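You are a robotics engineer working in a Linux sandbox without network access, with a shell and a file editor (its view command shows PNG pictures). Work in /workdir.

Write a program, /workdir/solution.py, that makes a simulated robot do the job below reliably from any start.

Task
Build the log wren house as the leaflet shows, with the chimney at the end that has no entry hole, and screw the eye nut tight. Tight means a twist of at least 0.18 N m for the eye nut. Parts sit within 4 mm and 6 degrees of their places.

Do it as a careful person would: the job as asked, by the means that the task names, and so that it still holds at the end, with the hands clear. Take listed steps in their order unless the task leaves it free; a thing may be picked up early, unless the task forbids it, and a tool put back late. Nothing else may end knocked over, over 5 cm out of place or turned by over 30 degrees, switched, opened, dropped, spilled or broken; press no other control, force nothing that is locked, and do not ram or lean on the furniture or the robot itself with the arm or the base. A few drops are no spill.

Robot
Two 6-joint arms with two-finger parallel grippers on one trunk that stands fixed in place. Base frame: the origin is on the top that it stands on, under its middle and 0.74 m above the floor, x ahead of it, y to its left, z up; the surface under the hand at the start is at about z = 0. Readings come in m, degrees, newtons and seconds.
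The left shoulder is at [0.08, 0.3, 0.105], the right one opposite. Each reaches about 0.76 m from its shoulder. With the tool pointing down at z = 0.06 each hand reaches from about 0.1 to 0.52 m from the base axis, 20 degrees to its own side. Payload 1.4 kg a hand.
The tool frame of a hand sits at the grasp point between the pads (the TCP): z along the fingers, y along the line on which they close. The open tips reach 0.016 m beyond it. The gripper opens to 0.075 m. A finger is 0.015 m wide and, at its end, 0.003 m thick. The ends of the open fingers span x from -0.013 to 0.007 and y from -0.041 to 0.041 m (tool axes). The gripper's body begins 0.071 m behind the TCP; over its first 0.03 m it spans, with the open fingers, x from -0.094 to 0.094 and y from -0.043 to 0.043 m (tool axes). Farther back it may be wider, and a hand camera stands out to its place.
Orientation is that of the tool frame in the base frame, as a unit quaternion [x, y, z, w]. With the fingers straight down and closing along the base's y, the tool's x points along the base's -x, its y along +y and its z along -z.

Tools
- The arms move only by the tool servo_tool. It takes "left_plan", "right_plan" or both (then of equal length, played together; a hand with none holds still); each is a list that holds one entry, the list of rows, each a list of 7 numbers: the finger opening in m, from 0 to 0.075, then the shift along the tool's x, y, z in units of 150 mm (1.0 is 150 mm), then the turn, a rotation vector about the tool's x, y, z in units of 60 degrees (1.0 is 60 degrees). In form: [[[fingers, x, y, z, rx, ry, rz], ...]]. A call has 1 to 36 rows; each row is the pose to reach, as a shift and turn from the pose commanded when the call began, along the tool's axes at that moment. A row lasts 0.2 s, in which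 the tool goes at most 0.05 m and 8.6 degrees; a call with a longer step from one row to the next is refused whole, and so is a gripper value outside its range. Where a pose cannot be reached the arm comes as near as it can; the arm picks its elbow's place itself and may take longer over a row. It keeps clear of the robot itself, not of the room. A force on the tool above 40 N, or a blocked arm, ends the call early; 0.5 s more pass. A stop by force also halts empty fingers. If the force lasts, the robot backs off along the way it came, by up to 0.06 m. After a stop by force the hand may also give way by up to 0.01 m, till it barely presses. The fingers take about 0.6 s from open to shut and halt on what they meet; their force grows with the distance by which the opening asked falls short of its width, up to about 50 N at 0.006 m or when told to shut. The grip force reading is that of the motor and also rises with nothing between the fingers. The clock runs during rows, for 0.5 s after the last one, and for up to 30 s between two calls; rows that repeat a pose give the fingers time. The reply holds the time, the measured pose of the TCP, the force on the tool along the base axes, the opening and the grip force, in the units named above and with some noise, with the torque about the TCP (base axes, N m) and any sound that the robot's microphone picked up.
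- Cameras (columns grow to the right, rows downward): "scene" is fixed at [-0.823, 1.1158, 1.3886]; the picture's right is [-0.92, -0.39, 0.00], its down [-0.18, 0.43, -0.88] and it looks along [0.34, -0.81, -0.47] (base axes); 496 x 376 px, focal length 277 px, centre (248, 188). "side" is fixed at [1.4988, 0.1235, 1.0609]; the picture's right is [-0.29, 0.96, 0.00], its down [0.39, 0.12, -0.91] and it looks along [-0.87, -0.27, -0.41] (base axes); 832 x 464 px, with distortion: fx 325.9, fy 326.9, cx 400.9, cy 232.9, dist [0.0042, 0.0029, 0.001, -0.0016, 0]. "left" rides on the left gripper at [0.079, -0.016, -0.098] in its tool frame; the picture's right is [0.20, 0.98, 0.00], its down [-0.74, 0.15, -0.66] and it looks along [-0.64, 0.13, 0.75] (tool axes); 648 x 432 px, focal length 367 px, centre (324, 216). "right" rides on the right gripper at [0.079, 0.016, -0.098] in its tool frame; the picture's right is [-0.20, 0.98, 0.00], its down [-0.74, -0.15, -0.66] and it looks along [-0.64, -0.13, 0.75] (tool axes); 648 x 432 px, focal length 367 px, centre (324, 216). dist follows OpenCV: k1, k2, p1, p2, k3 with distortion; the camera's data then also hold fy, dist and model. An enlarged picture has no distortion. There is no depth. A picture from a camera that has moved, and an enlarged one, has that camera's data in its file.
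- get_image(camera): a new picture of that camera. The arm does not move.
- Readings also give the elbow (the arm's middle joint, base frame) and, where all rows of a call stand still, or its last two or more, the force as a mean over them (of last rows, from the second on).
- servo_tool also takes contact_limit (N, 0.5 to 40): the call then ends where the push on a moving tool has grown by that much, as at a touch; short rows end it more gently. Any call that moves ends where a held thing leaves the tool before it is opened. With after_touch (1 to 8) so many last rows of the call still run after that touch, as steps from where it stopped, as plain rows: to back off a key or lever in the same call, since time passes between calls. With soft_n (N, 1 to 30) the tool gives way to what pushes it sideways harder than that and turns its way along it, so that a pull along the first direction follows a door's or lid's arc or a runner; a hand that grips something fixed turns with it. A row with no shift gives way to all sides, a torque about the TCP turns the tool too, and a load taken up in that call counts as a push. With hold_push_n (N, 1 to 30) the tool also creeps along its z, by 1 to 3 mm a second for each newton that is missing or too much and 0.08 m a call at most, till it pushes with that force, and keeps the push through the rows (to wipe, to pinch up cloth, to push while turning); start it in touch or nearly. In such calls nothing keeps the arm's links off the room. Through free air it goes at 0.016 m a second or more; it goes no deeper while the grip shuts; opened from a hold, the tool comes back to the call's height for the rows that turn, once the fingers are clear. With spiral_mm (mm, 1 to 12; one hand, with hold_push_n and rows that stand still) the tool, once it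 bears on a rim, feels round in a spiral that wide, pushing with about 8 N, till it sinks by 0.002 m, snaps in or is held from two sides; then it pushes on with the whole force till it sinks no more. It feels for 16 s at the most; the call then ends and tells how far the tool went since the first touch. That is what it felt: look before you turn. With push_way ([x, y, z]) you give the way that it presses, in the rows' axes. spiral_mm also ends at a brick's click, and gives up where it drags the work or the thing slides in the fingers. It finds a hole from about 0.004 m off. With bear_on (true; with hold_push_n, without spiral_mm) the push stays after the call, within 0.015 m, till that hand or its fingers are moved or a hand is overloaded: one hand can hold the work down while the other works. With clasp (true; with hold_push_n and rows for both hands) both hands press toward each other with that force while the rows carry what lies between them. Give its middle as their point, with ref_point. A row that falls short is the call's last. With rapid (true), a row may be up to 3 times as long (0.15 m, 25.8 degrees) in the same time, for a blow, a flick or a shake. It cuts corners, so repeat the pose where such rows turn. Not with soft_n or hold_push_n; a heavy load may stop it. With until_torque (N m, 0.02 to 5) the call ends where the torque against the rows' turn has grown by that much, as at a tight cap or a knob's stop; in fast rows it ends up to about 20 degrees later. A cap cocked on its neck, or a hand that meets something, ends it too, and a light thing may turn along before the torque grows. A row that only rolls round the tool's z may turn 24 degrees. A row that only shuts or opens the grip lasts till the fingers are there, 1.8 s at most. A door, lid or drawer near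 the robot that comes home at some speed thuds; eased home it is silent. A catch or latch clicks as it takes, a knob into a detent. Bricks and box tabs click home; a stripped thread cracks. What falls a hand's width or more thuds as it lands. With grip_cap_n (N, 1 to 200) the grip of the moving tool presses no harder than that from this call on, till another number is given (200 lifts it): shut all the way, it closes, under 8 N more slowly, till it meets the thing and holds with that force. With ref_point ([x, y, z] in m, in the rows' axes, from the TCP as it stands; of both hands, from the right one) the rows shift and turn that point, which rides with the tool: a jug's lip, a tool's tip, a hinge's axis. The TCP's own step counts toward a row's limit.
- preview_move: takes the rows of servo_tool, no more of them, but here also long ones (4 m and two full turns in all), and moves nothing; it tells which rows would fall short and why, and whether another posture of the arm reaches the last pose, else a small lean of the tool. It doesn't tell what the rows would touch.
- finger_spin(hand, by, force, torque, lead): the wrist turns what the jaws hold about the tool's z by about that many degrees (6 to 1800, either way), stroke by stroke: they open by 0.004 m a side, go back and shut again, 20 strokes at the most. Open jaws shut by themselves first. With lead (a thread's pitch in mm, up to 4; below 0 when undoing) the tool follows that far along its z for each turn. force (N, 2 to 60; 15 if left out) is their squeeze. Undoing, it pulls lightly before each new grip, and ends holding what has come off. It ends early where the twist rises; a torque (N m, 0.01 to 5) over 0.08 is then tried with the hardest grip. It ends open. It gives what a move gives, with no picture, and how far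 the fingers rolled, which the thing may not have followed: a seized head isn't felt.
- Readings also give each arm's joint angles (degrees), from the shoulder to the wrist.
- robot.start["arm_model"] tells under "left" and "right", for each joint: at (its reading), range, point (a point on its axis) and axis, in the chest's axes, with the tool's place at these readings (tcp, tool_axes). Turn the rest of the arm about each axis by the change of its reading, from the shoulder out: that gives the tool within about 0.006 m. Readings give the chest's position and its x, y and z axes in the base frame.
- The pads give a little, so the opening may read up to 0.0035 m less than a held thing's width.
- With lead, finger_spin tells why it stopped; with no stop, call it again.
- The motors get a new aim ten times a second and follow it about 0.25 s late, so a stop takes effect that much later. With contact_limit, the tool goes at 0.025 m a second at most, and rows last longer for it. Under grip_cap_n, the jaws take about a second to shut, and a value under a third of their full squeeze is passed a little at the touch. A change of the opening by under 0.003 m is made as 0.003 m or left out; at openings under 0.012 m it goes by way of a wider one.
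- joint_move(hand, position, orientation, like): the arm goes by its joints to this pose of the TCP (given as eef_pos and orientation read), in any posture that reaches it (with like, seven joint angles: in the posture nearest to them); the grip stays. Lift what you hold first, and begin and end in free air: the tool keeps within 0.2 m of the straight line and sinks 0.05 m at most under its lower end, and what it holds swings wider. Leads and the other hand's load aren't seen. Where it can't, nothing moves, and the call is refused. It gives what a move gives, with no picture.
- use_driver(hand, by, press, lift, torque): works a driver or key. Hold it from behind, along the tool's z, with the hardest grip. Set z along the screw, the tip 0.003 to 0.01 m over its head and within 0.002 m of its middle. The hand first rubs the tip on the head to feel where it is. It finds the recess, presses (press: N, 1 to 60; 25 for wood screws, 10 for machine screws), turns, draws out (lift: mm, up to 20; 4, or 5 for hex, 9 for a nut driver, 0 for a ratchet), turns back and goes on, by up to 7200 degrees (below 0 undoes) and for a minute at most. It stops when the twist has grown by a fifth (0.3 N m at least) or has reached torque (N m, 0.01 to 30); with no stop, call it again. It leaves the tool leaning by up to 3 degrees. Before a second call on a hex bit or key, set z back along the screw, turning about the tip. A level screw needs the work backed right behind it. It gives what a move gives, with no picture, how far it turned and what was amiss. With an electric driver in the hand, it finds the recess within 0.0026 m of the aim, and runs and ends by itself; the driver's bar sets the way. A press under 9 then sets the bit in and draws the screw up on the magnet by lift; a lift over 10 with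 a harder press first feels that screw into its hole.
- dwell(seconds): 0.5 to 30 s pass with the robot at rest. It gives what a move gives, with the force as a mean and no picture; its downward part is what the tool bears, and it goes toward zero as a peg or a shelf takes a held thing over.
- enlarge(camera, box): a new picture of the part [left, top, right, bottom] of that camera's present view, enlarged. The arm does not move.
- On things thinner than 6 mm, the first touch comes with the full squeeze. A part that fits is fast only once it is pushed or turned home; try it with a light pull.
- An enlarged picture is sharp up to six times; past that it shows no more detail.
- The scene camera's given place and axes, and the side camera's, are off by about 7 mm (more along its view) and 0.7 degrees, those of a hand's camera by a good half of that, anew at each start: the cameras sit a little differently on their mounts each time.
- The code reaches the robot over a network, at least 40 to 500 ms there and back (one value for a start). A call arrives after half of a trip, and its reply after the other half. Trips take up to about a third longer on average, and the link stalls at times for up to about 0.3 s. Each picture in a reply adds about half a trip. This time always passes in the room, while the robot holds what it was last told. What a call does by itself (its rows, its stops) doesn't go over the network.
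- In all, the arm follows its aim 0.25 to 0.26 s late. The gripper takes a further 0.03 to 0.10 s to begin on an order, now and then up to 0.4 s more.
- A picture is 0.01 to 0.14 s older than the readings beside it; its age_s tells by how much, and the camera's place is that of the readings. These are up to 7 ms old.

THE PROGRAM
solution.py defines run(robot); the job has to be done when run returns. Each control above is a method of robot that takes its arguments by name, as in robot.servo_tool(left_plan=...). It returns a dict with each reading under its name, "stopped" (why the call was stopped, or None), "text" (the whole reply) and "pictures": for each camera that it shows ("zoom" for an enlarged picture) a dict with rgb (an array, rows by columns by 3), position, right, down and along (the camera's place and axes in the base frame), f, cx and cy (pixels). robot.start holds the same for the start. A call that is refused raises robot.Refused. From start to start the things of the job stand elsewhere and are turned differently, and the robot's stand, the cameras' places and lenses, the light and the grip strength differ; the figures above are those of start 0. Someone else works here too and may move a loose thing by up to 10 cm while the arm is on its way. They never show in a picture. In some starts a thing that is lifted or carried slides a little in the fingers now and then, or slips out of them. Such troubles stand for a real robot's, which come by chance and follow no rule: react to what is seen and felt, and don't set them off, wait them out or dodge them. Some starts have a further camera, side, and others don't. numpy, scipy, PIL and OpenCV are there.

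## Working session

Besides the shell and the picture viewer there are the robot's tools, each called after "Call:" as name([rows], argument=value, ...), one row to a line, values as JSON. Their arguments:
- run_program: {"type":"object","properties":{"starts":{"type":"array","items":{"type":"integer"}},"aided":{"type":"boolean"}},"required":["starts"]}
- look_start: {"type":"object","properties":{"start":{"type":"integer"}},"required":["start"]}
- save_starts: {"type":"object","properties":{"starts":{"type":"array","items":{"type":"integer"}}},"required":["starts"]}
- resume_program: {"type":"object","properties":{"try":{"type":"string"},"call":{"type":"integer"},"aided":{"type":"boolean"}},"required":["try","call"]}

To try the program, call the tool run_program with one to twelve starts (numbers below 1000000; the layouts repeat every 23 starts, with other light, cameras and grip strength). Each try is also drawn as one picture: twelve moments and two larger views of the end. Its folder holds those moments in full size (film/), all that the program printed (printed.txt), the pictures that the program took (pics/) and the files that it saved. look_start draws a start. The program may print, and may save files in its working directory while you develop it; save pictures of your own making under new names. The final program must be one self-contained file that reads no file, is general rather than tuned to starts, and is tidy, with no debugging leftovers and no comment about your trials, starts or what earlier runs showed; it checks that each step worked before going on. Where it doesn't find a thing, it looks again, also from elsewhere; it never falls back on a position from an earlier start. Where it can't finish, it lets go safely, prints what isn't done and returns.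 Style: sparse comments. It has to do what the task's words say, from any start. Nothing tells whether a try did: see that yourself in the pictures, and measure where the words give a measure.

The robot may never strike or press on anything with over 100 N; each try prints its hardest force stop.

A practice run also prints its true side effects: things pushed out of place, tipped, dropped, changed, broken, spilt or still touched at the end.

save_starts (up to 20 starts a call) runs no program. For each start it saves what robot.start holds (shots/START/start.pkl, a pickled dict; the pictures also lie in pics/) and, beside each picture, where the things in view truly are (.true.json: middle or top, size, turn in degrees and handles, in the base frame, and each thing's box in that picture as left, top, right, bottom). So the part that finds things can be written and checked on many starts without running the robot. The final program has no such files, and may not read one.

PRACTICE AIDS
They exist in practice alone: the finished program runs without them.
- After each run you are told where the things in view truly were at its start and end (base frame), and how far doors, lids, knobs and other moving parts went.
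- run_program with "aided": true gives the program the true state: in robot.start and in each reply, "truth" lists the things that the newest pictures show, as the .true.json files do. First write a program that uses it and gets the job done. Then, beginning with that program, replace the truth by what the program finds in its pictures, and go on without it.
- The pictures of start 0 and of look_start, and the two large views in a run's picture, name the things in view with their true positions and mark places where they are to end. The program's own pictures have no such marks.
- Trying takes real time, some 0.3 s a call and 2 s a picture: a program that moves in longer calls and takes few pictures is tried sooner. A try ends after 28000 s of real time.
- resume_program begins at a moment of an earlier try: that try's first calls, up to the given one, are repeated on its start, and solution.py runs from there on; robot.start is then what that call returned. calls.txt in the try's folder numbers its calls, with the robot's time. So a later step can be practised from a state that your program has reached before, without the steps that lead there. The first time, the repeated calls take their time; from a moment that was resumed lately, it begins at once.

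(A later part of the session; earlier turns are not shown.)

View /workdir/runs/048_start21/film.png

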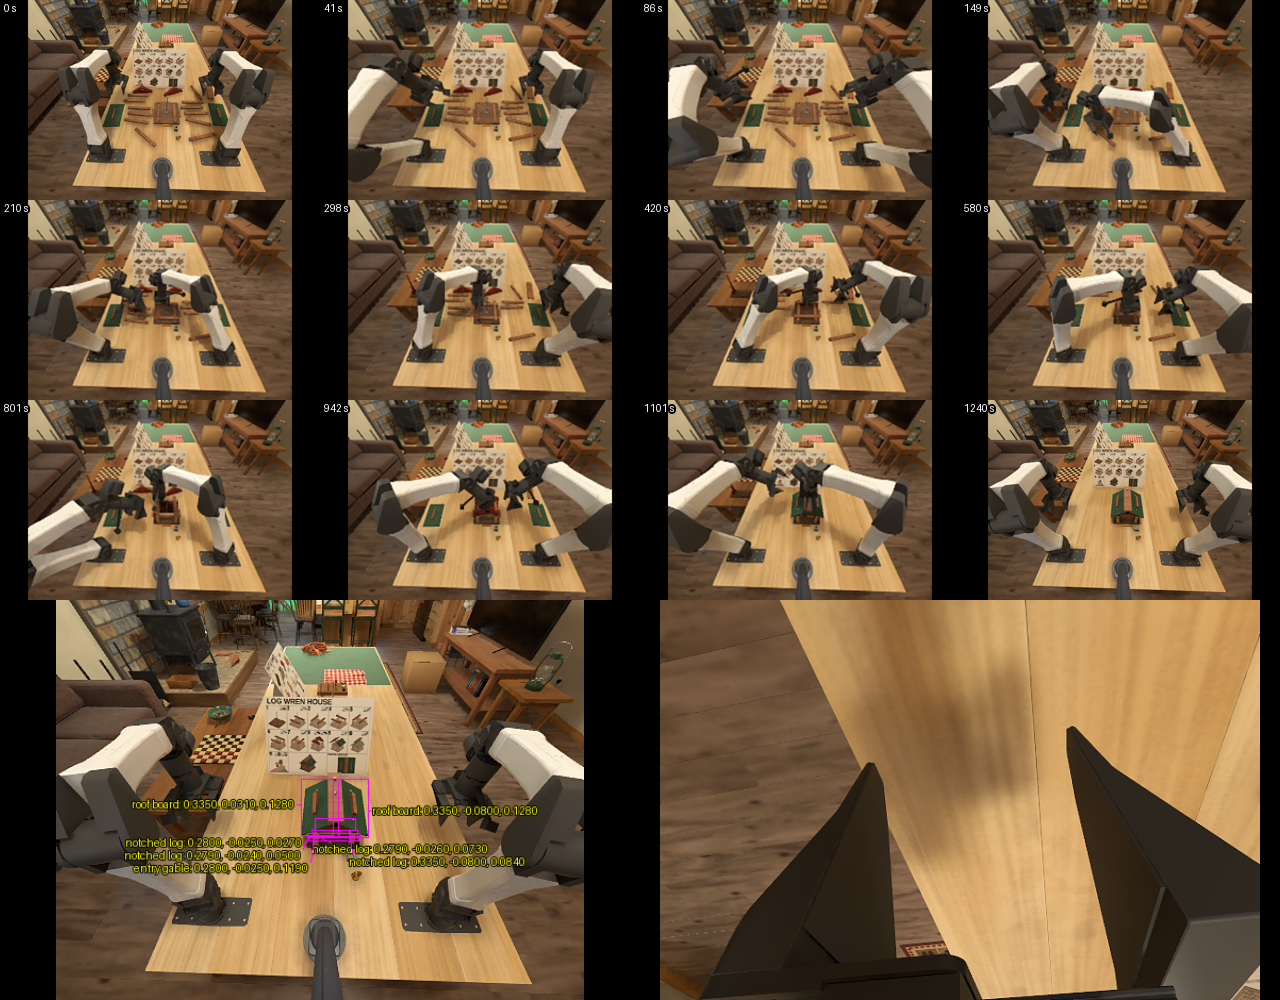

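View /workdir/runs/048_start165/film.png

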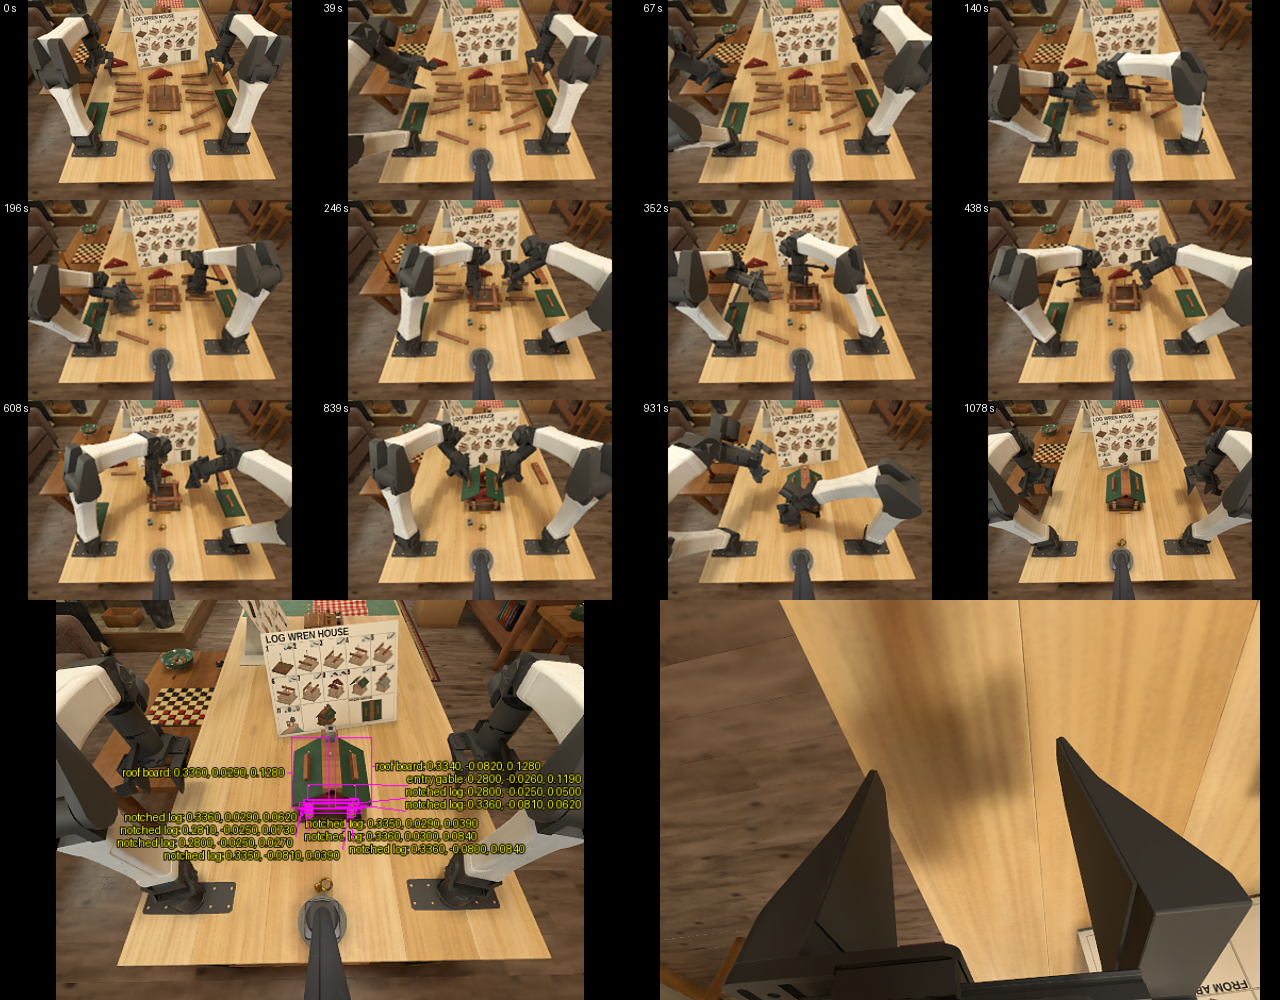

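```bash
cd /workdir && ls && wc -l src/*.py && cat src/g_task.py
```

```text
dev
pics
runs
shots
snap
solution.py
src
start0
v
   161 src/a_geo.py
   249 src/b_shapes.py
   373 src/c_vision.py
   252 src/d_detect.py
   286 src/e_motion.py
    92 src/f_look.py
   287 src/f_survey.py
   330 src/g_task.py
   461 src/h_house.py
  2491 total
# ---------------------------------------------------------------- grasps

def pinches(width, points, leans, turns=(0, 180), slants=((0, 0, 0),), sides=(0,), depth=7, best=0, extra=0, spare=16):
    """Grasps of a part (mm, degrees) from some of its sides.

    A hand that comes in slanted (rolled, twisted or off the middle) rights the part as it shuts."""
    for point, side, yaw, lean, (roll, twist, off) in itertools.product(points, sides, turns, leans, slants):
        G = frame(DOWN @ about(1, lean * DEG)) @ shift(-MM, 0, (depth - 14) * MM)
        at = shift(np.array(point) * MM) @ frame(about(0, side * DEG) @ about(2, yaw * DEG))
        reach = at @ frame(about(0, roll * DEG)) @ G @ flat(0, off * MM, twist * DEG)
        cost = (abs(lean) + abs(point[0] * math.cos(yaw * DEG) + best)) / 30 + (abs(roll) + abs(twist)) / 5
        wider = 0.7 * abs(roll) + 0.3 * abs(twist) + 2 * max(abs(off) - 4, 0)
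        openings = np.minimum((width + spare + np.array([0, wider])) * MM, OPEN)
        yield at @ G, reach, cost + extra + 1.5 * abs(off) ** 0.5, width * MM, *openings


def wedge_pinches():
    """A gable that lies on its face is taken between its foot and a slope."""
    for end, side in itertools.product((1, -1), (90, -90)):
        yaw = 90 - end * 90 - end * side / 90 * 17.5
        yield from pinches(50.6, [(26 * end, 0, 22.5)], WIDE, [yaw], ROLLS, [side], depth=4, extra=3)


class Hold:
    """How deep a kind of part sits in its place, from how high it is lowered, and its grasps.

    Only those of the first group serve to fit it; the others are for moving it about."""

    def __init__(self, engage, rise, fitting, *others):
        self.engage, self.rise, fitting = engage * MM, rise * MM, list(fitting)
        columns = map(np.array, zip(*itertools.chain(fitting, *others)))
        self.grasps, self.reaches, self.costs, self.widths, self.releases, self.openings = columns
        self.unfit = np.where(np.arange(len(self.costs)) < len(fitting), 0, np.inf)
        self.slanted = np.where(np.abs(self.grasps - self.reaches).max((1, 2)) < 1e-9, 0, np.inf)


def along(xs, y=0, z=0):
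    return [(s * x, y, z) for x in xs for s in ((1, -1) if x else (1,))]


LIFT = 45 * MM
STEEP, WIDE, FOUR = range(-30, 31, 10), range(-42, 43, 7), (0, 90, 180, 270)
LEVEL = [s * lean for s in (1, -1) for lean in range(83, 133, 7)]
ROLLS = [(roll, 0, 0) for roll in (0, 8, -8, 16, -16, 24, -24)]
NUDGES = [(0, twist, off) for twist in (0, 18, -18) for off in (0, 4, -4, 13, -13)]
GABLE_HOLD = Hold(5.5, 34, pinches(20.5, [(0, 0, 50), *along([16], z=44)], WIDE, slants=ROLLS), wedge_pinches())
HOLDS = dict(
    log=Hold(5.4, 28, pinches(20.7, along([0, 12, 26]), STEEP, best=12),
             pinches(21, along([0, 30, 73]), WIDE[::2], slants=[ROLLS[0], *ROLLS[3:5], *NUDGES[1:3]],
                     sides=(0, 45, -45, 90, -90), depth=5, extra=2)),
    plain=GABLE_HOLD, entry=GABLE_HOLD,
    roof=Hold(11, 26, pinches(13.5, along([0, 18], z=16), STEEP),
              pinches(13.5, along([0, 30], z=16), WIDE, slants=ROLLS[:5], extra=3),
              *[pinches(5.6, along([0, 70], 45 * s, 2.8), range(-60, 61, 15), sides=[-90 * s], extra=3)
                for s in (1, -1)]),
    ridge=Hold(22, 42, pinches(41.2, along([0, 15, 35, 60], z=12), WIDE),
               pinches(9.7, [(58, 0, 27)], WIDE, FOUR, depth=4, extra=7),
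               pinches(41.2, along([0, 35, 70], z=7), WIDE, slants=ROLLS[:5], sides=(0, 180), extra=3),
               *[pinches(19.1, along([0, 35], 15 * s, 9.5), WIDE, slants=ROLLS[:5], sides=[-90 * s], extra=3)
                 for s in (1, -1)]),
    chimney=Hold(12, 28, pinches(24.3, [(0, 0, 22)], WIDE, FOUR, NUDGES),
                 pinches(24.3, [(0, 0, 22)], [49, 56, -49, -56] + LEVEL, FOUR, NUDGES[:5], depth=5, extra=1),
                 pinches(24.3, [(0, 0, 7)], LEVEL, FOUR, depth=3, extra=3)),
    nut=Hold(4.4, 25, pinches(21, [(0, 0, 3)], (-83, -88), (90, 270), depth=3.5, spare=28),
             pinches(21, [(0, 0, 4.5)], [-69, -76, 69, 76] + LEVEL, (90, 270), NUDGES, depth=4),
             pinches(21, [(0, 0, 4.5)], LEVEL, (75, 105, 255, 285), NUDGES[::5], depth=3, extra=2, spare=13),
             pinches(33, [(0, 0, 26.45)], WIDE[::2], (60, 90, 120, 240, 270, 300), sides=(90, -90), depth=2.5, extra=6),
             pinches(6.2, [(0, 0, 38)], WIDE, depth=5, extra=4)))


# ---------------------------------------------------------------- choosing how to move a part

def way_out(body, pose):
    """A roof board that may be on its pegs comes off along them; all else is lifted straight up."""
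    return pose[:3, 2] if body.kind == "roof" and body.askew and pose[2, 2] > 0.7 else EZ


class Planner(Survey):
    def rate(self, arm, body, tools, rise, opening, care=1):
        """Cost of having the tool at these poses and rising from them; infinite where the arm or the room forbids."""
        low, high = arm.model.joints(tools), arm.model.joints(shift(rise) @ tools)
        free = np.minimum(leeway(arm.side, low), leeway(arm.side, high))
        room = np.where(free > 1.5 * DEG, np.inf, 0)
        for t in (0, 1, 0.5, 0.25, 0.75):
            i = room > 0.5 * MM
            if i.any():
                Q = low[i] + t * (high - low)[i]
                room[i] = np.minimum(room[i], self.room(arm, Q, opening, skip=[body], alone=True))
        strain = 1.5 * np.exp(-free / (5 * DEG)) + 0.15 * np.abs(low[:, 5]) + 2 * np.maximum(0, 55 * DEG - low[:, 2])
        return np.where(room > 0.5 * MM, care * strain + 3 * np.exp(-np.abs(room) / (2.5 * MM)), np.inf)

    def taking(self, arm, body, pose, further):
        """Cost of each grasp for taking a part up from a pose, added to its further cost."""
        hold = HOLDS[body.kind]
        cost = further + hold.costs + self.random.random(len(hold.costs)) * self.doubt
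        for opening in np.unique(hold.openings[np.isfinite(cost)]):
            i = (hold.openings == opening) & np.isfinite(cost)
            cost[i] += self.rate(arm, body, pose @ hold.reaches[i], LIFT * way_out(body, pose), opening)
        return cost

    def setting(self, arm, body, pose, rise, further, care=1):
        """Cost of each grasp for setting a part down at a pose, added to its further cost."""
        hold = HOLDS[body.kind]
        cost = further + np.zeros(len(hold.costs))
        for opening in np.unique(hold.releases[np.isfinite(cost)]):
            i = (hold.releases == opening) & np.isfinite(cost)
            grasps, each = np.unique(hold.grasps[i], axis=0, return_inverse=True)
            cost[i] += self.rate(arm, body, pose @ grasps, rise, opening, care)[each.ravel()]
        return cost

    def elbow_room(self, body, poses):
        """How far a part at these poses stays from where the house will stand; a small one needs more."""
        points = put(inv(self.base.pose) @ poses, body.shape.balls[::2])
        return SHAPES["site"].distance(points, 0.1).min(-1) - (43 * MM if body.shape.radius < 0.05 else 0)

    def spots(self, body, count, lying=None):
        """Poses in which a part can lie on a free patch of the table."""
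        x, y, yaw = self.random.uniform((0.12, -0.34, -math.pi), (0.52, 0.34, math.pi), (40 * count, 3)).T
        poses = flat(x, y, yaw) @ resting(body.kind, *(lying or RESTS[body.kind][0]))
        points = put(poses, body.shape.balls[::2])
        room = np.minimum(self.table.sides(points[..., 1]).min(1) - 0.03, self.elbow_room(body, poses))
        for other in self.standing() + self.fixtures:
            if other is not body:
                room = np.minimum(room, other.shape.distance(put(inv(other.pose), points), 0.04).min(1))
        order = np.argsort(-np.minimum(room, 0.035), kind="stable")[:count]
        return poses[order[room[order] > 12 * MM]]

    def meeting(self, giver, body, start, end, count=30000):
        """The best way for a hand to pass a part to the other one: its cost, both grasps and the part's pose."""
        hold, taker, back = HOLDS[body.kind], self.arms[-giver.side], shift(0, 0, -LIFT)
        if not (np.isfinite(start).any() and np.isfinite(end).any()):
            return np.inf, None, None, None
        g, k = (self.random.choice(len(c), count, p=unit(np.exp(-c / 5)) ** 2) for c in (start, end))
        poses = frame(Rotation.from_quat(self.random.normal(size=(count, 4))).as_matrix(),
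                      self.random.uniform((0.2, -0.2, 0.12), (0.46, 0.2, 0.3), (count, 3)))
        Q = np.array([arm.model.joints(poses @ hold.grasps[i] @ T) for arm, i in ((giver, g), (taker, k))
                      for T in (np.eye(4), back)])
        free = np.minimum(leeway(giver.side, Q[:2]), leeway(taker.side, Q[2:])).min(0)
        cost, best = start[g] + end[k] + 3 * np.exp(-free / (8 * DEG)), (np.inf, None, None, None)
        for i in np.flatnonzero(free > 5 * DEG)[:500]:
            if cost[i] < best[0]:
                sides = ((giver, np.linspace(*Q[:2, i], 4), hold.releases[g[i]], hold.grasps[g[i]]),
                         (taker, np.linspace(*Q[2:, i], 4), hold.openings[k[i]], hold.grasps[k[i]]))
                (a, ra), (b, rb) = (arm.balls(way, wide) for arm, way, wide, _ in sides)
                clear = min(apart(a, ra, b[0], rb).min(), apart(b, rb, a[0], ra).min())
                total = cost[i] + 6 * math.exp(-abs(clear) / (8 * MM))
                rooms = (self.room(arm, way, wide, put(inv(G), body.shape.balls), [body], True).min()
                         for arm, way, wide, G in sides)
                if clear > 5 * MM and total < best[0] and min(rooms) > 1.5 * ROOM:
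                    best = total, g[i], k[i], poses[i]
        return best

    def plan(self, parts, aims, aside=False):
        """The best part, arm and grasp, the other hand's grasp and meeting place if need be, and where to take it.

        That is one of the aims, or a spot from which they are easier to get to."""
        hold, arms, plans = HOLDS[parts[0].kind], list(self.arms.values()), [(np.inf,)]
        goals = {arm: [(aim, self.setting(arm, parts[0], aim(), hold.rise * aim()[:3, 2], hold.unfit, 2))
                       for aim in aims] for arm in arms}
        ends = {arm: np.min([cost for _, cost in goals[arm]], axis=0) if aims else hold.unfit for arm in arms}

        def cheapest(options, k):
            return min(options, key=lambda option: option[1][k])[0]

        for body, arm in itertools.product([] if aside else parts, arms):
            cost = self.taking(arm, body, body.pose, ends[arm])
            plans.append((cost.min(), body, arm, cost.argmin(), None, cheapest(goals[arm], cost.argmin())))
        for body in parts if min(p[0] for p in plans) > 9 else ():
            starts = {arm: self.taking(arm, body, body.pose, 0) for arm in arms}
            onward = {arm: [] if aside else list(goals[arm]) for arm in arms}
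            for spot in self.spots(body, 60) if np.isfinite(list(starts.values())).any() else ():
                later = min(self.taking(arm, body, spot, end).min() for arm, end in ends.items())
                for arm, start in starts.items() if later < np.inf else ():
                    usable = np.where(start < np.inf, 0, hold.unfit)
                    cost = 0.5 * self.setting(arm, body, spot, LIFT * EZ, usable) + later + 2
                    onward[arm].append((spot, cost + 4))
                    cost = cost + 0.5 * start
                    plans.append((cost.min(), body, arm, cost.argmin(), None, spot))
            for giver, taker in (arms, arms[::-1]) if min(p[0] for p in plans) > 18 else ():
                end = np.min([cost for _, cost in onward[taker]] + [hold.unfit + np.inf], axis=0)
                cost, g, k, pose = self.meeting(giver, body, starts[giver], end + hold.costs + hold.slanted)
                if cost < np.inf:
                    plans.append((0.5 * cost + 12, body, giver, g, (k, pose), cheapest(onward[taker], k)))
        best = min(plans, key=lambda p: p[0])
        note("log", "cost", best[0])
        if best[0] == np.inf:
            if aims or parts[0].askew:
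                self.glance(put(parts[0].pose, parts[0].shape.balls))
            raise NoWay(f"no grasp takes the {parts[0].kind} to its place")
        return best[1:]


# ---------------------------------------------------------------- handling parts

class Hands(Planner):
    def park(self, arm):
        self.travel(arm, arm.model.joints(frame(DOWN, (0.27, 0.36 * arm.side, 0.14))))

    def go(self, arm, T, width=None):
        """Travels to a pose; the other arm makes way if it has to."""
        goal = arm.model.joints(T)
        if leeway(arm.side, goal) < -4 * DEG:
            raise Setback("a pose is out of reach")
        room, alone = (self.room(arm, goal[None], OPEN, arm.load(), alone=alone)[0] for alone in (False, True))
        if room < min(alone, 2 * ROOM):
            self.park(self.arms[-arm.side])
        try:
            self.travel(arm, goal, width)
        except NoWay:
            self.park(self.arms[-arm.side])
            self.travel(arm, goal, width)

    def clasp(self, arm, body, k, pose, way):
        """Comes in along a way and shuts the fingers on a part; gives its pose in the hand, or None on a miss."""
        hold = HOLDS[body.kind]
        tool = pose @ hold.reaches[k]
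        self.grip(arm, hold.openings[k])
        self.line(arm, shift(8 * MM * way) @ tool, step=15 * MM, hold=1)
        arm.learn()
        self.line(arm, tool, step=4 * MM, hold=1)
        held = inv(arm.pose()) @ tool @ inv(hold.grasps[k])
        self.grip(arm, 0.0, hold=1)
        note("log", "grip", body.kind, arm.opening * 1e3, (held - inv(hold.grasps[k]))[:3, 3] * 1e3)
        if abs(arm.opening + MM - hold.widths[k]) < 4 * MM + 0.05 * hold.widths[k]:
            return held
        self.grip(arm, hold.openings[k])
        self.line(arm, shift(LIFT * way) @ tool, step=12 * MM, hold=1)
        return None

    def regard(self, arm, views=None):
        """Finds how a part has come to sit in the hand; gives the score of that fit."""
        body, views = arm.held, views or [self.shoot(arm, self.stances())]
        sizes = np.outer(np.linspace(4, 9, 14), (1, 0, 1, 0, 1 / body.shape.radius, 0)) * MM
        jolts = [shift(0, 0, z * MM) @ body.pose for z in (6, 12)]
        jolts += [body.pose @ shift(s * MM * body.shape.long) for s in (25, -25, 50, -50) if body.shape.radius > 0.05]
        jolts += [nudge(slide) @ body.pose for slide in self.random.normal(size=sizes.shape) * sizes]
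        jolts += [turned(body.pose, body.shape, twin) for twin in TWINS["log"] if body.kind == "log"]
        score, seen = self.refit(views, body, partial(Body.pinch, shift_mm=3, turn_deg=4), jolts)
        note("log", "   regard", score, (inv(body.pose) @ seen.pose)[:3, 3] * 1e3, rotvec(inv(body.pose) @ seen.pose) / DEG)
        body.set(seen.pose if score > 0.35 else body.pose)
        note("measure", self, views, [body], [], {body: score})
        return score

    def pick(self, arm, body, k):
        way = way_out(body, body.pose)
        self.go(arm, shift(LIFT * way) @ body.pose @ HOLDS[body.kind].reaches[k], OPEN)
        before, (view, scores) = body.pose, self.review(arm)
        score = scores.get(body, 0)
        if 0.3 < score < 0.65:
            score, seen = self.settle([view], body)
            body.set(seen.pose)
        if score < 0.47 - 0.04 * self.doubt or gap(before, body.pose)[0] > 9 * MM:
            self.lose(body)
        if self.lead is not None:
            raise Setback("a part is not where it was")
        held = self.clasp(arm, body, k, body.pose, way)
        if held is None:
            self.lose(body)
            raise Setback("the grip missed")
        arm.take(body, k, held)
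        self.line(arm, shift(LIFT * way) @ arm.pose(arm.goal), step=15 * MM, hold=1)
        arm.learn(0.1)
        self.regard(arm)
        off, angle = gap(body.pose, inv(HOLDS[body.kind].grasps[k]))
        if off > 16 * MM or angle > 25 * DEG:
            raise Setback(f"the {body.kind} sits badly in the hand")

    def hand_over(self, giver, k, pose):
        body, taker, back = giver.held, self.arms[-giver.side], shift(0, 0, -LIFT)
        hold = HOLDS[body.kind]
        self.go(giver, pose @ hold.grasps[giver.grasp])
        self.regard(giver)
        hover = taker.model.joints(giver.pose() @ body.pose @ hold.grasps[k] @ back)
        if leeway(taker.side, hover) < 0:
            raise Setback("the hands cannot meet")
        self.travel(taker, hover, OPEN)
        body.loosen(4, 2.5)
        if support(self.measure([self.shoot(taker, self.stances())], [body], (9, 5, 2.5, 1.2)), body) < 0.42:
            raise Setback("the other hand does not see the part")
        held = self.clasp(taker, body, k, giver.pose() @ body.pose, -taker.pose()[:3, 2])
        if held is None:
            raise Setback("the other hand missed the part")
        giver.held = None
        taker.take(body, k, held)
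        self.grip(giver, hold.releases[giver.grasp], hold=2)
        self.line(giver, giver.pose(giver.goal) @ back, step=10 * MM, hold=1)
        self.park(giver)
        self.regard(taker)

    def release(self, arm, rise):
        body, pose = arm.let_go(), arm.pose()
        self.line(arm, pose, width=HOLDS[body.kind].releases[arm.grasp], hold=3)
        self.line(arm, shift(rise) @ pose, step=12 * MM, hold=2)
        arm.learn(0.1)

    def set_down(self, arm, spot):
        body = arm.held
        self.go(arm, shift(LIFT * EZ) @ spot @ inv(body.pose))
        self.review(arm)
        self.regard(arm)
        self.line(arm, *[shift(0, 0, z * MM) @ spot @ inv(body.pose) for z in (8, -3)], step=8 * MM, hold=1)
        self.release(arm, LIFT * EZ)
        body.set(shift(0, 0, -put(spot, body.shape.corners)[:, 2].min()) @ spot)
        self.review(arm)

    def unload(self, arm):
        """Lays a held part on the table in whatever way its grasp allows; if need be, from a little above."""
        body = arm.held
        for height, (roll, pitch) in itertools.product((0, 5, 12, 25, 45), RESTS[body.kind]):
            spots = np.concatenate([self.spots(body, 30, (s * roll, pitch)) for s in (1, -1)])
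            spots = shift(0, 0, height * MM) @ spots
            costs = self.rate(arm, body, spots @ inv(body.pose), LIFT * EZ, HOLDS[body.kind].releases[arm.grasp])
            if np.isfinite(costs).any():
                return self.set_down(arm, spots[np.argmin(costs + self.random.random(len(costs)) * self.doubt)])
        raise Setback(f"there is no room to lay the {body.kind} down")

    def recover(self):
        """Gets both hands empty and clear of things after a setback."""
        for arm in self.arms.values():
            if arm.slipped:
                self.lose(arm.let_go())
        for arm in sorted(self.arms.values(), key=lambda a: a is not self.mover):
            if arm.held is None and arm.width < 0.02:
                self.grip(arm, max(float(arm.opening) + 16 * MM, 0.036), hold=2)
            if self.room(arm, arm.q[None], arm.opening, arm.load())[0] < ROOM:
                self.withdraw(arm, 30 * MM)
        for arm in self.arms.values():
            if arm.held is not None:
                self.regard(arm)
                self.unload(arm)
```

```bash
cd /workdir && cat src/h_house.py
```

```text
# ---------------------------------------------------------------- building

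COURSE, NUT_ON_ROD = 11.48 * MM, 175.6 * MM
PARTS = ["log"] * 12 + ["plain", "entry", "roof", "roof", "ridge", "chimney", "nut"]
NAMES = dict(plain="plain gable", entry="entry gable", roof="roof board", nut="eye nut")
LAYERS = [*np.arange(17) // 2, 9, 9]


class Builder(Hands):
    def __init__(self, robot):
        super().__init__(robot)
        self.clearings, self.drift, self.rehearsals = [2, 4, 6, 9, 12], np.zeros(2), 0
        self.views, self.suspects, self.tight = [], [], False

    def fitted(self, kind):
        return next((b for b in self.built if b.kind == kind), None)

    def locate(self, views, bodies, learn=False):
        """Fits bodies together with the house, whose loose stack may have sheared or lost a part."""
        edges = self.measure(views, bodies + self.marks(), (8, 4, 2.2, 1.2), self.arms.values(), learn)
        for part in self.built:
            part.follow(support(edges, part) > 0.5)
        self.suspects += [part for part in self.built[-5:] if refuted(edges, part, 0.32 - 0.04 * self.doubt)]
        return edges

    def inspect(self, arm, body, touching=False):
        """Where both cameras show a part to be among those of the house, and how sure that is."""
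        other, stances = self.arms[-arm.side], self.stances(0.35 if touching else 0.1)
        points = put(body.state(stances)[0], body.shape.balls)
        self.views = [self.shoot(arm, stances), self.shoot(other, stances, np.r_[points, points - 25 * MM * EZ])]
        for first in (True, False):
            if arm.held is body:
                body.pinch(2.5, 3)
            score = support(self.locate(self.views, [body], learn=not touching), body)
            if not (first and arm.held is body and score < GOOD and self.regard(arm, self.views) > score + 0.04):
                return body.state(stances)[0], score

    def watch(self, arm, body, anew):
        """Has the other hand's camera look at a part from the side; anew, from elsewhere than last time."""
        points = put(body.state(self.stances())[0], body.shape.balls)
        near, unlike = 0.16 + 0.7 * body.shape.radius, self.views[1:] if anew else []
        return any(self.face(self.arms[-arm.side], points, (near, near + more), rise, [body], not anew, unlike)
                   for more, rise in ((0.1, (12, 40)), (0.2, (0, 60))))

    def lower(self, arm, target):
        """Rehearses the way down until it ends right over the place, then presses on; tells if the hand sank."""
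        body = arm.held
        engage = HOLDS[body.kind].engage

        def tool(height):
            return target @ shift(*-self.drift, height) @ inv(body.pose)

        def error():
            return (inv(target) @ arm.pose() @ body.pose)[:3, 3]

        for _ in range(3):
            self.line(arm, tool(engage + 12 * MM), tool(engage + 2 * MM), step=5 * MM, hold=1)
            miss = error()[:2]
            note("log", "  rehearse", error() * 1e3, rotvec(inv(target) @ arm.pose() @ body.pose) / DEG, (arm.q - arm.goal) / DEG, self.drift * 1e3)
            if np.abs(miss).max() < 0.8 * MM:
                break
            self.rehearsals = min(self.rehearsals + 1, 3)
            self.drift = self.drift + miss / (self.rehearsals + 0.5)
        self.line(arm, tool(engage - 10 * MM), step=4 * MM, hold=1)
        note("log", "  peck", error() * 1e3, rotvec(inv(target) @ arm.pose() @ body.pose) / DEG, (arm.q - arm.goal) / DEG)
        if error()[2] > engage - (2.5 if engage < 6 * MM else 5) * MM:
            return False
        if engage > 6 * MM:
            self.line(arm, tool((-2.5 if body.kind == "chimney" else -5) * MM), step=4 * MM, hold=1)
            note("log", "  down", error() * 1e3)
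        return True

    def sits(self, body, T, target, allowance=0.0, play=0.0):
        """Whether both ends of a part at T are in their place; the limit eases a little after setbacks."""
        ends = np.outer((1, -1), EX) * min(0.055, body.shape.high[0]) * (body.kind != "nut")
        miss = put(inv(target) @ T, ends) - ends
        angle = gap(T, target)[1]
        if body.kind == "nut":
            miss[:, 2], angle = np.maximum(miss[:, 2], 0), math.acos(min(T[:3, 2] @ target[:3, 2], 1))
        note("log", "  misfit", miss.ravel() * 1e3, rotvec(inv(target) @ T) / DEG)
        worst = max(((np.abs(miss) - (play, play, 0)) * (1.3, 1.3, 1.5)).max() / MM, 0.7 * angle / DEG)
        return worst < 3.3 + allowance + min(0.3 * self.doubt, 1.5)

    def seat(self, arm, aim):
        """Brings the held part down into its place, measuring afresh before each try."""
        body, seen, checked, count = arm.held, False, [], len(self.built)
        rise = 0.8 * HOLDS[body.kind].rise * aim()[:3, 2]
        self.drift, self.rehearsals = np.zeros(2), 0
        for attempt in range(12):
            if attempt % 3 == 0 or not seen:
                self.watch(arm, body, anew=attempt > 0)
            seen = self.inspect(arm, body)[1] > 0.53 - 0.015 * (attempt + self.doubt)
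            if any(part not in checked for part in self.suspects):
                checked, seen = checked + self.suspects, False
                self.audit()
            if len(self.built) < count:
                raise Setback("the house is not as it was left")
            if not seen:
                continue
            offset = min(max(attempt - 2, 0) * 0.3, 1.5) * MM * about(2, 2.4 * attempt)[0]
            if self.lower(arm, aim() @ shift(offset)):
                T = self.inspect(arm, body, touching=True)[0]
                if self.sits(body, T, aim(), 0.3):
                    return T
            self.line(arm, shift(rise) @ arm.pose(), shift(rise) @ aim() @ inv(body.pose), step=8 * MM, hold=2)
            arm.learn(0.1)
        self.shaken = True
        raise Setback(f"the {body.kind} would not go in")

    def square_up(self, arm, T, aim):
        """Draws a sheared stack back over the base by the part that has just gone in, which is at T."""
        body, lead = arm.held, -MM * EZ
        for attempt in range(3):
            miss = (aim(ideal=True) - T)[:3, 3] * (1, 1, 0)
            note("log", "  shear", miss * 1e3)
            if norm(miss) < 1.7 * MM:
                break
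            lead = lead + miss * (attempt > 0)
            self.line(arm, shift(lead) @ aim(ideal=True) @ inv(body.pose), step=2 * MM, hold=1)
            T = self.inspect(arm, body, touching=True)[0]

    def place(self, arm, aim):
        body = arm.held
        rise = HOLDS[body.kind].rise * aim()[:3, 2]
        self.go(arm, shift(rise) @ aim() @ inv(body.pose))
        T = self.seat(arm, aim)
        if len(self.built) < 16:
            self.square_up(arm, T, aim)
        body.askew, body.aim = True, aim
        self.release(arm, rise)
        for _ in range(3):
            body.set(aim(), 1.5, 1.5)
            T, score = self.inspect(arm, body)
            note("log", "PLACED", body.kind, 0, score, body.pose[:3, 3] * 1e3)
            if self.sits(body, T, aim()) and score > 0.5:
                return self.accept(body, aim)
            self.watch(arm, body, anew=True)
        if score < 0.55:
            self.lose(body)
        raise Setback(f"the {body.kind} does not sit")

    def accept(self, body, aim):
        """Counts a part as built; it may still shift within its play."""
        body.askew, body.aim, self.doubt = False, aim, 0
        body.slide(2 if len(self.built) < 16 else 0.7)
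        self.built.append(body)
        if body.kind == "ridge":
            # The rod stands in its hole.
            self.base.set(flat(*body.pose[:2, 3], yaw_of(self.base.pose)), [0.6, 0.6, 0.01], [0.01, 0.01, 0.25])

    def wall(self, course, sign, flip, ideal=False):
        """Place of a log or gable: in the notches of the logs below, or ideally by the plan."""
        spot = (sign * 0.055, 0, math.pi / 2 + flip) if course % 2 else (0, sign * 0.055, flip)
        T = self.base.pose @ flat(*spot, SIZE.sill_z * MM + min(course, 6) * COURSE)
        if course == 1 or ideal:
            return T
        notches = np.array([put(inv(T) @ b.pose, (s * 0.055, 0, 0)) for s in (1, -1)
                            for b in self.built[2 * course - 4:2 * course - 2]])
        a, b = (notches[norm(notches[:, :2] - (s * 0.055, 0)).argmin()] for s in (1, -1))
        return T @ flat(*((a + b)[:2] / 2), (a - b)[1] / 0.11)

    def slope(self, sign, flip, ideal=False):
        """Place of a roof board, on the gables' pegs."""
        feet = [put(turn(EY * s * PITCH), EX * s * SIZE.peg_x * MM) + EZ * SIZE.apex * MM for s in (1, -1)]
        gables = [self.wall(7, s, 0, True) for s in (1, -1)] if ideal else [b.pose for b in self.built[12:14]]
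        near, far = sorted((max(put(T, feet), key=lambda p: sign * p[1]) for T in gables), key=lambda p: p[0])
        heading = math.atan2((far - near)[1], (far - near)[0])
        return shift((near + far) / 2) @ flat(0, 0, heading) @ turn(-EX * sign * PITCH) @ flat(0, 0, flip)

    def crest(self):
        near, far = sorted((put(b.pose, EZ * SIZE.apex * MM) for b in self.built[12:14]), key=lambda p: p[0])
        heading = math.atan2((far - near)[1], (far - near)[0])
        return flat(*self.base.pose[:2, 3], heading, (near + far)[2] / 2 + (9.1 - SIZE.groove_top) * MM)

    def flue(self, yaw):
        return self.built[16].pose @ flat(SIZE.stub_x * MM, 0, yaw, SIZE.ridge_top * MM)

    def rod(self, yaw):
        return self.base.pose @ flat(0, 0, yaw, NUT_ON_ROD)

    def vacancies(self, n):
        """What the leaflet asks for after n parts: kinds of part, each with a function that gives its place."""
        flips = (0, math.pi)
        if n < 14:
            wanted = [("log" if n < 12 else "plain" if s > 0 else "entry", partial(self.wall, n // 2 + 1, s, f))
                      for s in (1, -1) for f in flips]
        elif n < 16:
            wanted = [("roof", partial(self.slope, s, f)) for s in (1, -1) for f in flips]
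        elif n == 16:
            wanted = [("ridge", self.crest)]
        elif not self.fitted("chimney"):
            wanted = [("chimney", partial(self.flue, yaw * DEG)) for yaw in FOUR]
        else:
            wanted = [("nut", partial(self.rod, yaw * DEG)) for yaw in range(0, 360, 15)]
        return [(kind, aim) for kind, aim in wanted if all(gap(aim(), b.pose)[0] > 9 * MM for b in self.built[-1:])]

    def misplaced(self, parts):
        """Those of the built parts that two rounds of views show out of place, with their best fits."""
        out, views = dict.fromkeys(parts), []
        for _ in range(2):
            for body in list(out) * (2 if len(out) == 1 else 1):
                views += self.glance(put(body.pose, body.shape.balls), (0.2, 0.3), (25, 65), views)
            edges = self.locate(views, [])
            for body in [b for b in out if shows(edges, b)]:
                turns = body.pose @ flat(0, 0, np.arange(20, 180, 20) * DEG) if body.kind == "nut" else ()
                out[body] = score, seen = self.refit(views, body, partial(Body.loosen, shift_mm=2, turn_deg=2), turns)
                note("measure", self, views, [seen], [], {seen: score})
                if score > 0.4 and self.sits(body, seen.pose, body.aim(), 1.5, play=3 * MM):
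                    del out[body]
        return {body: best for body, best in out.items() if best}

    def audit(self):
        """Looks at the top layer and at suspect parts; those out of place no longer count, nor those on them."""
        layers = dict(zip(self.built, LAYERS))
        parts = [b for b in self.built if layers[b] == layers[self.built[-1]] or b in self.suspects]
        out = self.misplaced([b for b in parts if not (b.kind == "nut" and self.tight)])
        lowest = min((layers[b] for b in out), default=np.inf)
        if lowest < LAYERS[-1] and self.fitted("nut") not in (None, *out):
            raise Setback("a part under the eye nut is out of place")
        for body in [b for b in self.built if b in out or layers[b] > lowest]:
            score, seen = out.get(body, (1, body))
            note("log", "OUT", body.kind, score)
            self.built.remove(body)
            body.set(seen.pose)
            body.askew = True
            if score < 0.6:
                self.lose(body)
        self.suspects, self.shaken = [], bool(out and self.built) and layers[self.built[-1]] < lowest

    def move(self, body, arm, k, meeting, goal):
        note("plan", self, body, arm, k, goal, meeting)
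        self.pick(arm, body, k)
        if meeting is not None:
            self.hand_over(arm, *meeting)
            arm = self.arms[-arm.side]
        if callable(goal):
            self.place(arm, goal)
        else:
            self.set_down(arm, goal)

    def cramped(self):
        """The loose parts that the house will have made hard to take when their turn comes."""
        future = copy.copy(self)
        future.built, future.bodies = list(self.built), [b for b in self.bodies if b in self.built or b.kind != "log"]
        for n in range(len(self.built), len(PARTS)):
            kind, aim = future.vacancies(n)[0]
            for body in [b for b in future.loose() if b.kind == kind][:1]:
                now, then = (min(rig.taking(arm, body, body.pose, 0).min() for arm in self.arms.values())
                             for rig in (self, future))
                if then > max(now + 2, 8):
                    yield body
                future.bodies.remove(body)
            future.built.append(Body(kind, aim()))
            future.bodies.append(future.built[-1])

    def clear_site(self):
        """Moves a cramped part to a better spot, if there is one yet."""
        for body in self.cramped():
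            try:
                plan = self.plan([body], [], aside=True)
            except NoWay:
                continue
            return self.move(*plan)

    def advance(self):
        """Takes one more part to its place, or a step nearer to it."""
        if self.lead is not None:
            return self.search()
        if self.built and (self.shaken or self.suspects):
            return self.audit()
        wanted, loose = self.vacancies(len(self.built)), self.loose()
        astray = sorted((b for b in loose if b.askew), key=lambda b: put(b.pose, b.shape.middle)[2])
        for body, (kind, aim) in itertools.product(astray, wanted):
            if body.kind == kind and (body.aim or kind == "nut") and self.sits(body, body.pose, aim()):
                return self.accept(body, aim)
        if astray:
            aims = [aim for kind, aim in wanted if kind == astray[-1].kind and len(astray) == 1]
            return self.move(*self.plan(astray[-1:], aims, aside=not aims))
        if self.clearings and len(self.built) >= self.clearings[0]:
            del self.clearings[0]
            return self.clear_site()
        kinds = [kind for kind, _ in wanted if any(b.kind == kind for b in loose)]
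        if not kinds:
            self.search()
            if wanted[0][0] in self.missing:
                raise Setback(f"no {wanted[0][0]} is to be found")
            return None
        kind = kinds[int(self.doubt) % 2 * -1]
        self.move(*self.plan([b for b in loose if b.kind == kind], [aim for w, aim in wanted if w == kind]))


# ---------------------------------------------------------------- the eye nut

EYE_TOP, FORK_END = 39.9 * MM, 108 * DEG
TIGHT, TIGHT_READING = 0.33, 0.45
EYE_GRASPS = Hold(0, 25, pinches(6.2, [(0, 0, SIZE.ring_z)], (-60, -50, -40, 40, 50, 60), depth=3, spare=18))


class Job(Builder):
    def __init__(self, robot):
        super().__init__(robot)
        # A ValueError comes of a degenerate fit.
        self.troubles, self.upset, self.setbacks = (Setback, robot.Refused, ValueError), False, 0

    def play_left(self, nut):
        """The gap between the nut and the ridge."""
        return nut.pose[2, 3] - put(self.built[16].pose, EZ * SIZE.ridge_top * MM)[2]

    def sight_nut(self, arm, nut, sure=True):
        """Finds the nut's height and heading; it tries other headings where the expected one fits badly."""
        stances, others, tries = self.stances(0.2), [b for b in self.bodies if b is not nut], []
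        view = self.shoot(arm, stances, put(nut.pose, box(70, 70, (-20, 55)) * MM))
        for yaw in np.array([0, 20, -20, 40, -40, 60, -60, 80, -80]) * DEG:
            guess = Body("nut", nut.pose @ flat(0, 0, yaw))
            guess.loosen([1.5, 1.5, 1], [0.5, 0.5, 10])
            tries.append((agreement(fit([view], [guess], [guess.var], others, (4, 2.2, 1.2))), guess.pose))
            if sure and tries[-1][0] > 0.65:
                break
        score, pose = max(tries, key=lambda t: t[0])
        nut.set(flat(*pose[:2, 3], yaw_of(pose), pose[2, 3]))
        note("measure", self, [view], [nut], [], {nut: score})
        note("log", "NUT seen", nut.pose[:3, 3] * 1e3, yaw_of(nut.pose) / DEG, "gap", self.play_left(nut) * 1e3, len(tries))
        if score < 0.4:
            self.shaken = True
            raise Setback("the nut is not seen on its rod")

    def fork(self, arm, nut, rolls, lift=0.0):
        """Tool poses astride the top of the eye, leaning outward no more than the wrist needs."""
        top = shift(nut.pose[:3, 3] + (EYE_TOP + lift) * EZ) @ flat(0, 0, self.bearing(arm, nut))
        T = top @ frame(about(1, -np.arange(0, 36, 0.25) * DEG) @ DOWN) @ flat(0, 0, np.reshape(rolls, (-1, 1)))
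        T = T @ shift(3 * MM, 0, -3 * MM)
        return T[np.arange(len(T)), (leeway(arm.side, arm.model.joints(T)) > 2 * DEG).argmax(1)]

    def bearing(self, arm, nut):
        return math.atan2(nut.pose[1, 3] - 0.3 * arm.side, nut.pose[0, 3] - 0.06)

    def run_down(self, nut):
        """Twirls the nut down its thread between half-open fingers until it resists."""
        arm, hover = self.arms[1 if nut.pose[1, 3] > 0 else -1], 22 * MM

        def aligned():
            return (self.bearing(arm, nut) - yaw_of(nut.pose) + FORK_END) % math.pi - FORK_END

        def sweep(a, b):
            rolls = np.linspace(a, b, int(abs(b - a) / (6.5 * DEG)) + 2)
            self.play(arm, arm.joints(self.fork(arm, nut, rolls)), hold=1)

        self.park(self.arms[-arm.side])
        roll = aligned()
        self.go(arm, self.fork(arm, nut, roll, hover)[0], 0.046)
        self.sight_nut(arm, nut, sure=False)
        self.line(arm, self.fork(arm, nut, roll)[0], step=8 * MM, hold=1)
        resists = False
        for _ in range(20):
            sweep(roll, aligned())
            self.grip(arm, 0.012, hold=2)
            for start, roll in itertools.pairwise(np.linspace(aligned(), FORK_END, 3)):
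                sweep(start, roll)
                resists = arm.squeeze > 4.5
                note("log", "NUT fork", roll / DEG, arm.squeeze, arm.torque)
                if resists:
                    break
            nut.set(flat(*nut.pose[:2, 3], self.bearing(arm, nut) - roll + 15 * DEG, nut.pose[2, 3] - 0.4 * MM))
            self.grip(arm, 0.046, hold=1)
            self.sight_nut(arm, nut)
            if resists:
                break
        self.line(arm, self.fork(arm, nut, roll, hover)[0], step=8 * MM, hold=1)

    def wrench(self, nut):
        """One stroke with a firm grip on the eye; tells if the twist came up to tight."""
        up, steps, choices = shift(EYE_GRASPS.rise * EZ), flat(0, 0, np.arange(10, -150, -10) * DEG), []
        for arm, (G, cost) in itertools.product(self.arms.values(), zip(EYE_GRASPS.grasps, EYE_GRASPS.costs)):
            free = np.isfinite(self.rate(arm, nut, nut.pose @ steps @ G, up[:3, 3], EYE_GRASPS.openings[0]))
            count = np.argmin(np.r_[free, False])
            choices.append((count - cost / 2 - self.random.random() * self.doubt, count, arm, G))
        _, count, arm, G = max(choices, key=lambda c: c[0])
        if count < 4:
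            raise Setback("the eye nut is out of reach")
        self.park(self.arms[-arm.side])
        self.go(arm, up @ nut.pose @ steps[0] @ G, EYE_GRASPS.openings[0])
        self.sight_nut(arm, nut, sure=False)
        self.line(arm, up @ nut.pose @ steps[0] @ G, up @ nut.pose @ G, step=8 * MM, hold=1)
        wanted = max(arm.torque[2] + TIGHT, TIGHT_READING)
        note("log", "NUT idle", arm.name, count, arm.torque)
        self.line(arm, nut.pose @ G, step=6 * MM, hold=1)
        self.grip(arm, 0.0, hold=1)
        gripped, tight = 3.5 * MM < arm.opening < 8 * MM, False
        start, held = nut.pose, inv(arm.pose()) @ nut.pose
        for step in steps[2:count] if gripped else ():
            self.line(arm, start @ step @ G, step=8 * MM, hold=1)
            nut.set(flat(*start[:2, 3], yaw_of(arm.pose() @ held), start[2, 3]))
            twist = arm.torque[2]
            note("log", "NUT turn", yaw_of(step) / DEG, yaw_of(inv(start) @ nut.pose) / DEG, arm.torque, arm.opening * 1e3)
            if twist > wanted - 0.03:
                self.call("dwell", seconds=0.5)
                tight = (twist + arm.torque[2]) / 2 > wanted
                note("log", "NUT dwell", arm.torque)
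                if tight:
                    break
        self.grip(arm, EYE_GRASPS.openings[0], hold=1)
        self.line(arm, up @ nut.pose @ G, step=8 * MM, hold=1)
        self.sight_nut(arm, nut)
        return tight

    def screw(self):
        nut = self.fitted("nut")
        if self.play_left(nut) > 1.5 * MM:
            self.run_down(nut)
        for _ in range(8):
            if self.wrench(nut):
                self.tight = self.play_left(nut) < 2 * MM
                break
        if not self.tight:
            raise Setback("the eye nut does not come tight")
        # The roof and all that is on it get a last look.
        self.suspects = self.built[14:]

    def complete(self):
        return len(self.built) == len(PARTS) and not (self.shaken or self.suspects)

    def work(self):
        """Goes on to the end, starting afresh after each setback until too many come in a row."""
        while not (self.tight and self.complete()):
            try:
                if self.upset:
                    self.recover()
                    self.upset = False
                if not self.ready:
                    self.survey()
                elif self.complete():
                    self.screw()
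                else:
                    self.advance()
                note("checkpoint", self)
            except self.troubles as trouble:
                note("log", "SETBACK", repr(trouble), traceback.format_exc() if isinstance(trouble, ValueError) else "")
                self.upset, self.doubt, self.setbacks = True, self.doubt + 1, self.setbacks + 1
                if self.doubt > 10 or self.setbacks > 45:
                    raise

    def finish(self):
        """Lets go of what is held and takes both hands away from the house."""
        for step in (self.recover, *[partial(self.park, arm) for arm in self.arms.values()] * 2):
            try:
                step()
            except self.troubles as trouble:
                print("While clearing the hands:", trouble)


def run(robot):
    job = Job(robot)
    try:
        job.work()
    except job.troubles as trouble:
        print("Stopped:", trouble)
    job.finish()
    lacking = Counter(PARTS) - Counter(b.kind for b in job.built)
    undone = [f"fitting {count} x {NAMES.get(kind, kind)}" for kind, count in lacking.items()]
    undone += ["tightening the eye nut"] * (not job.tight) + ["checking the house"] * bool(job.shaken or job.suspects)
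    print("Not done: " + ", ".join(undone) if undone else "The house is built and the eye nut is tight.")
```

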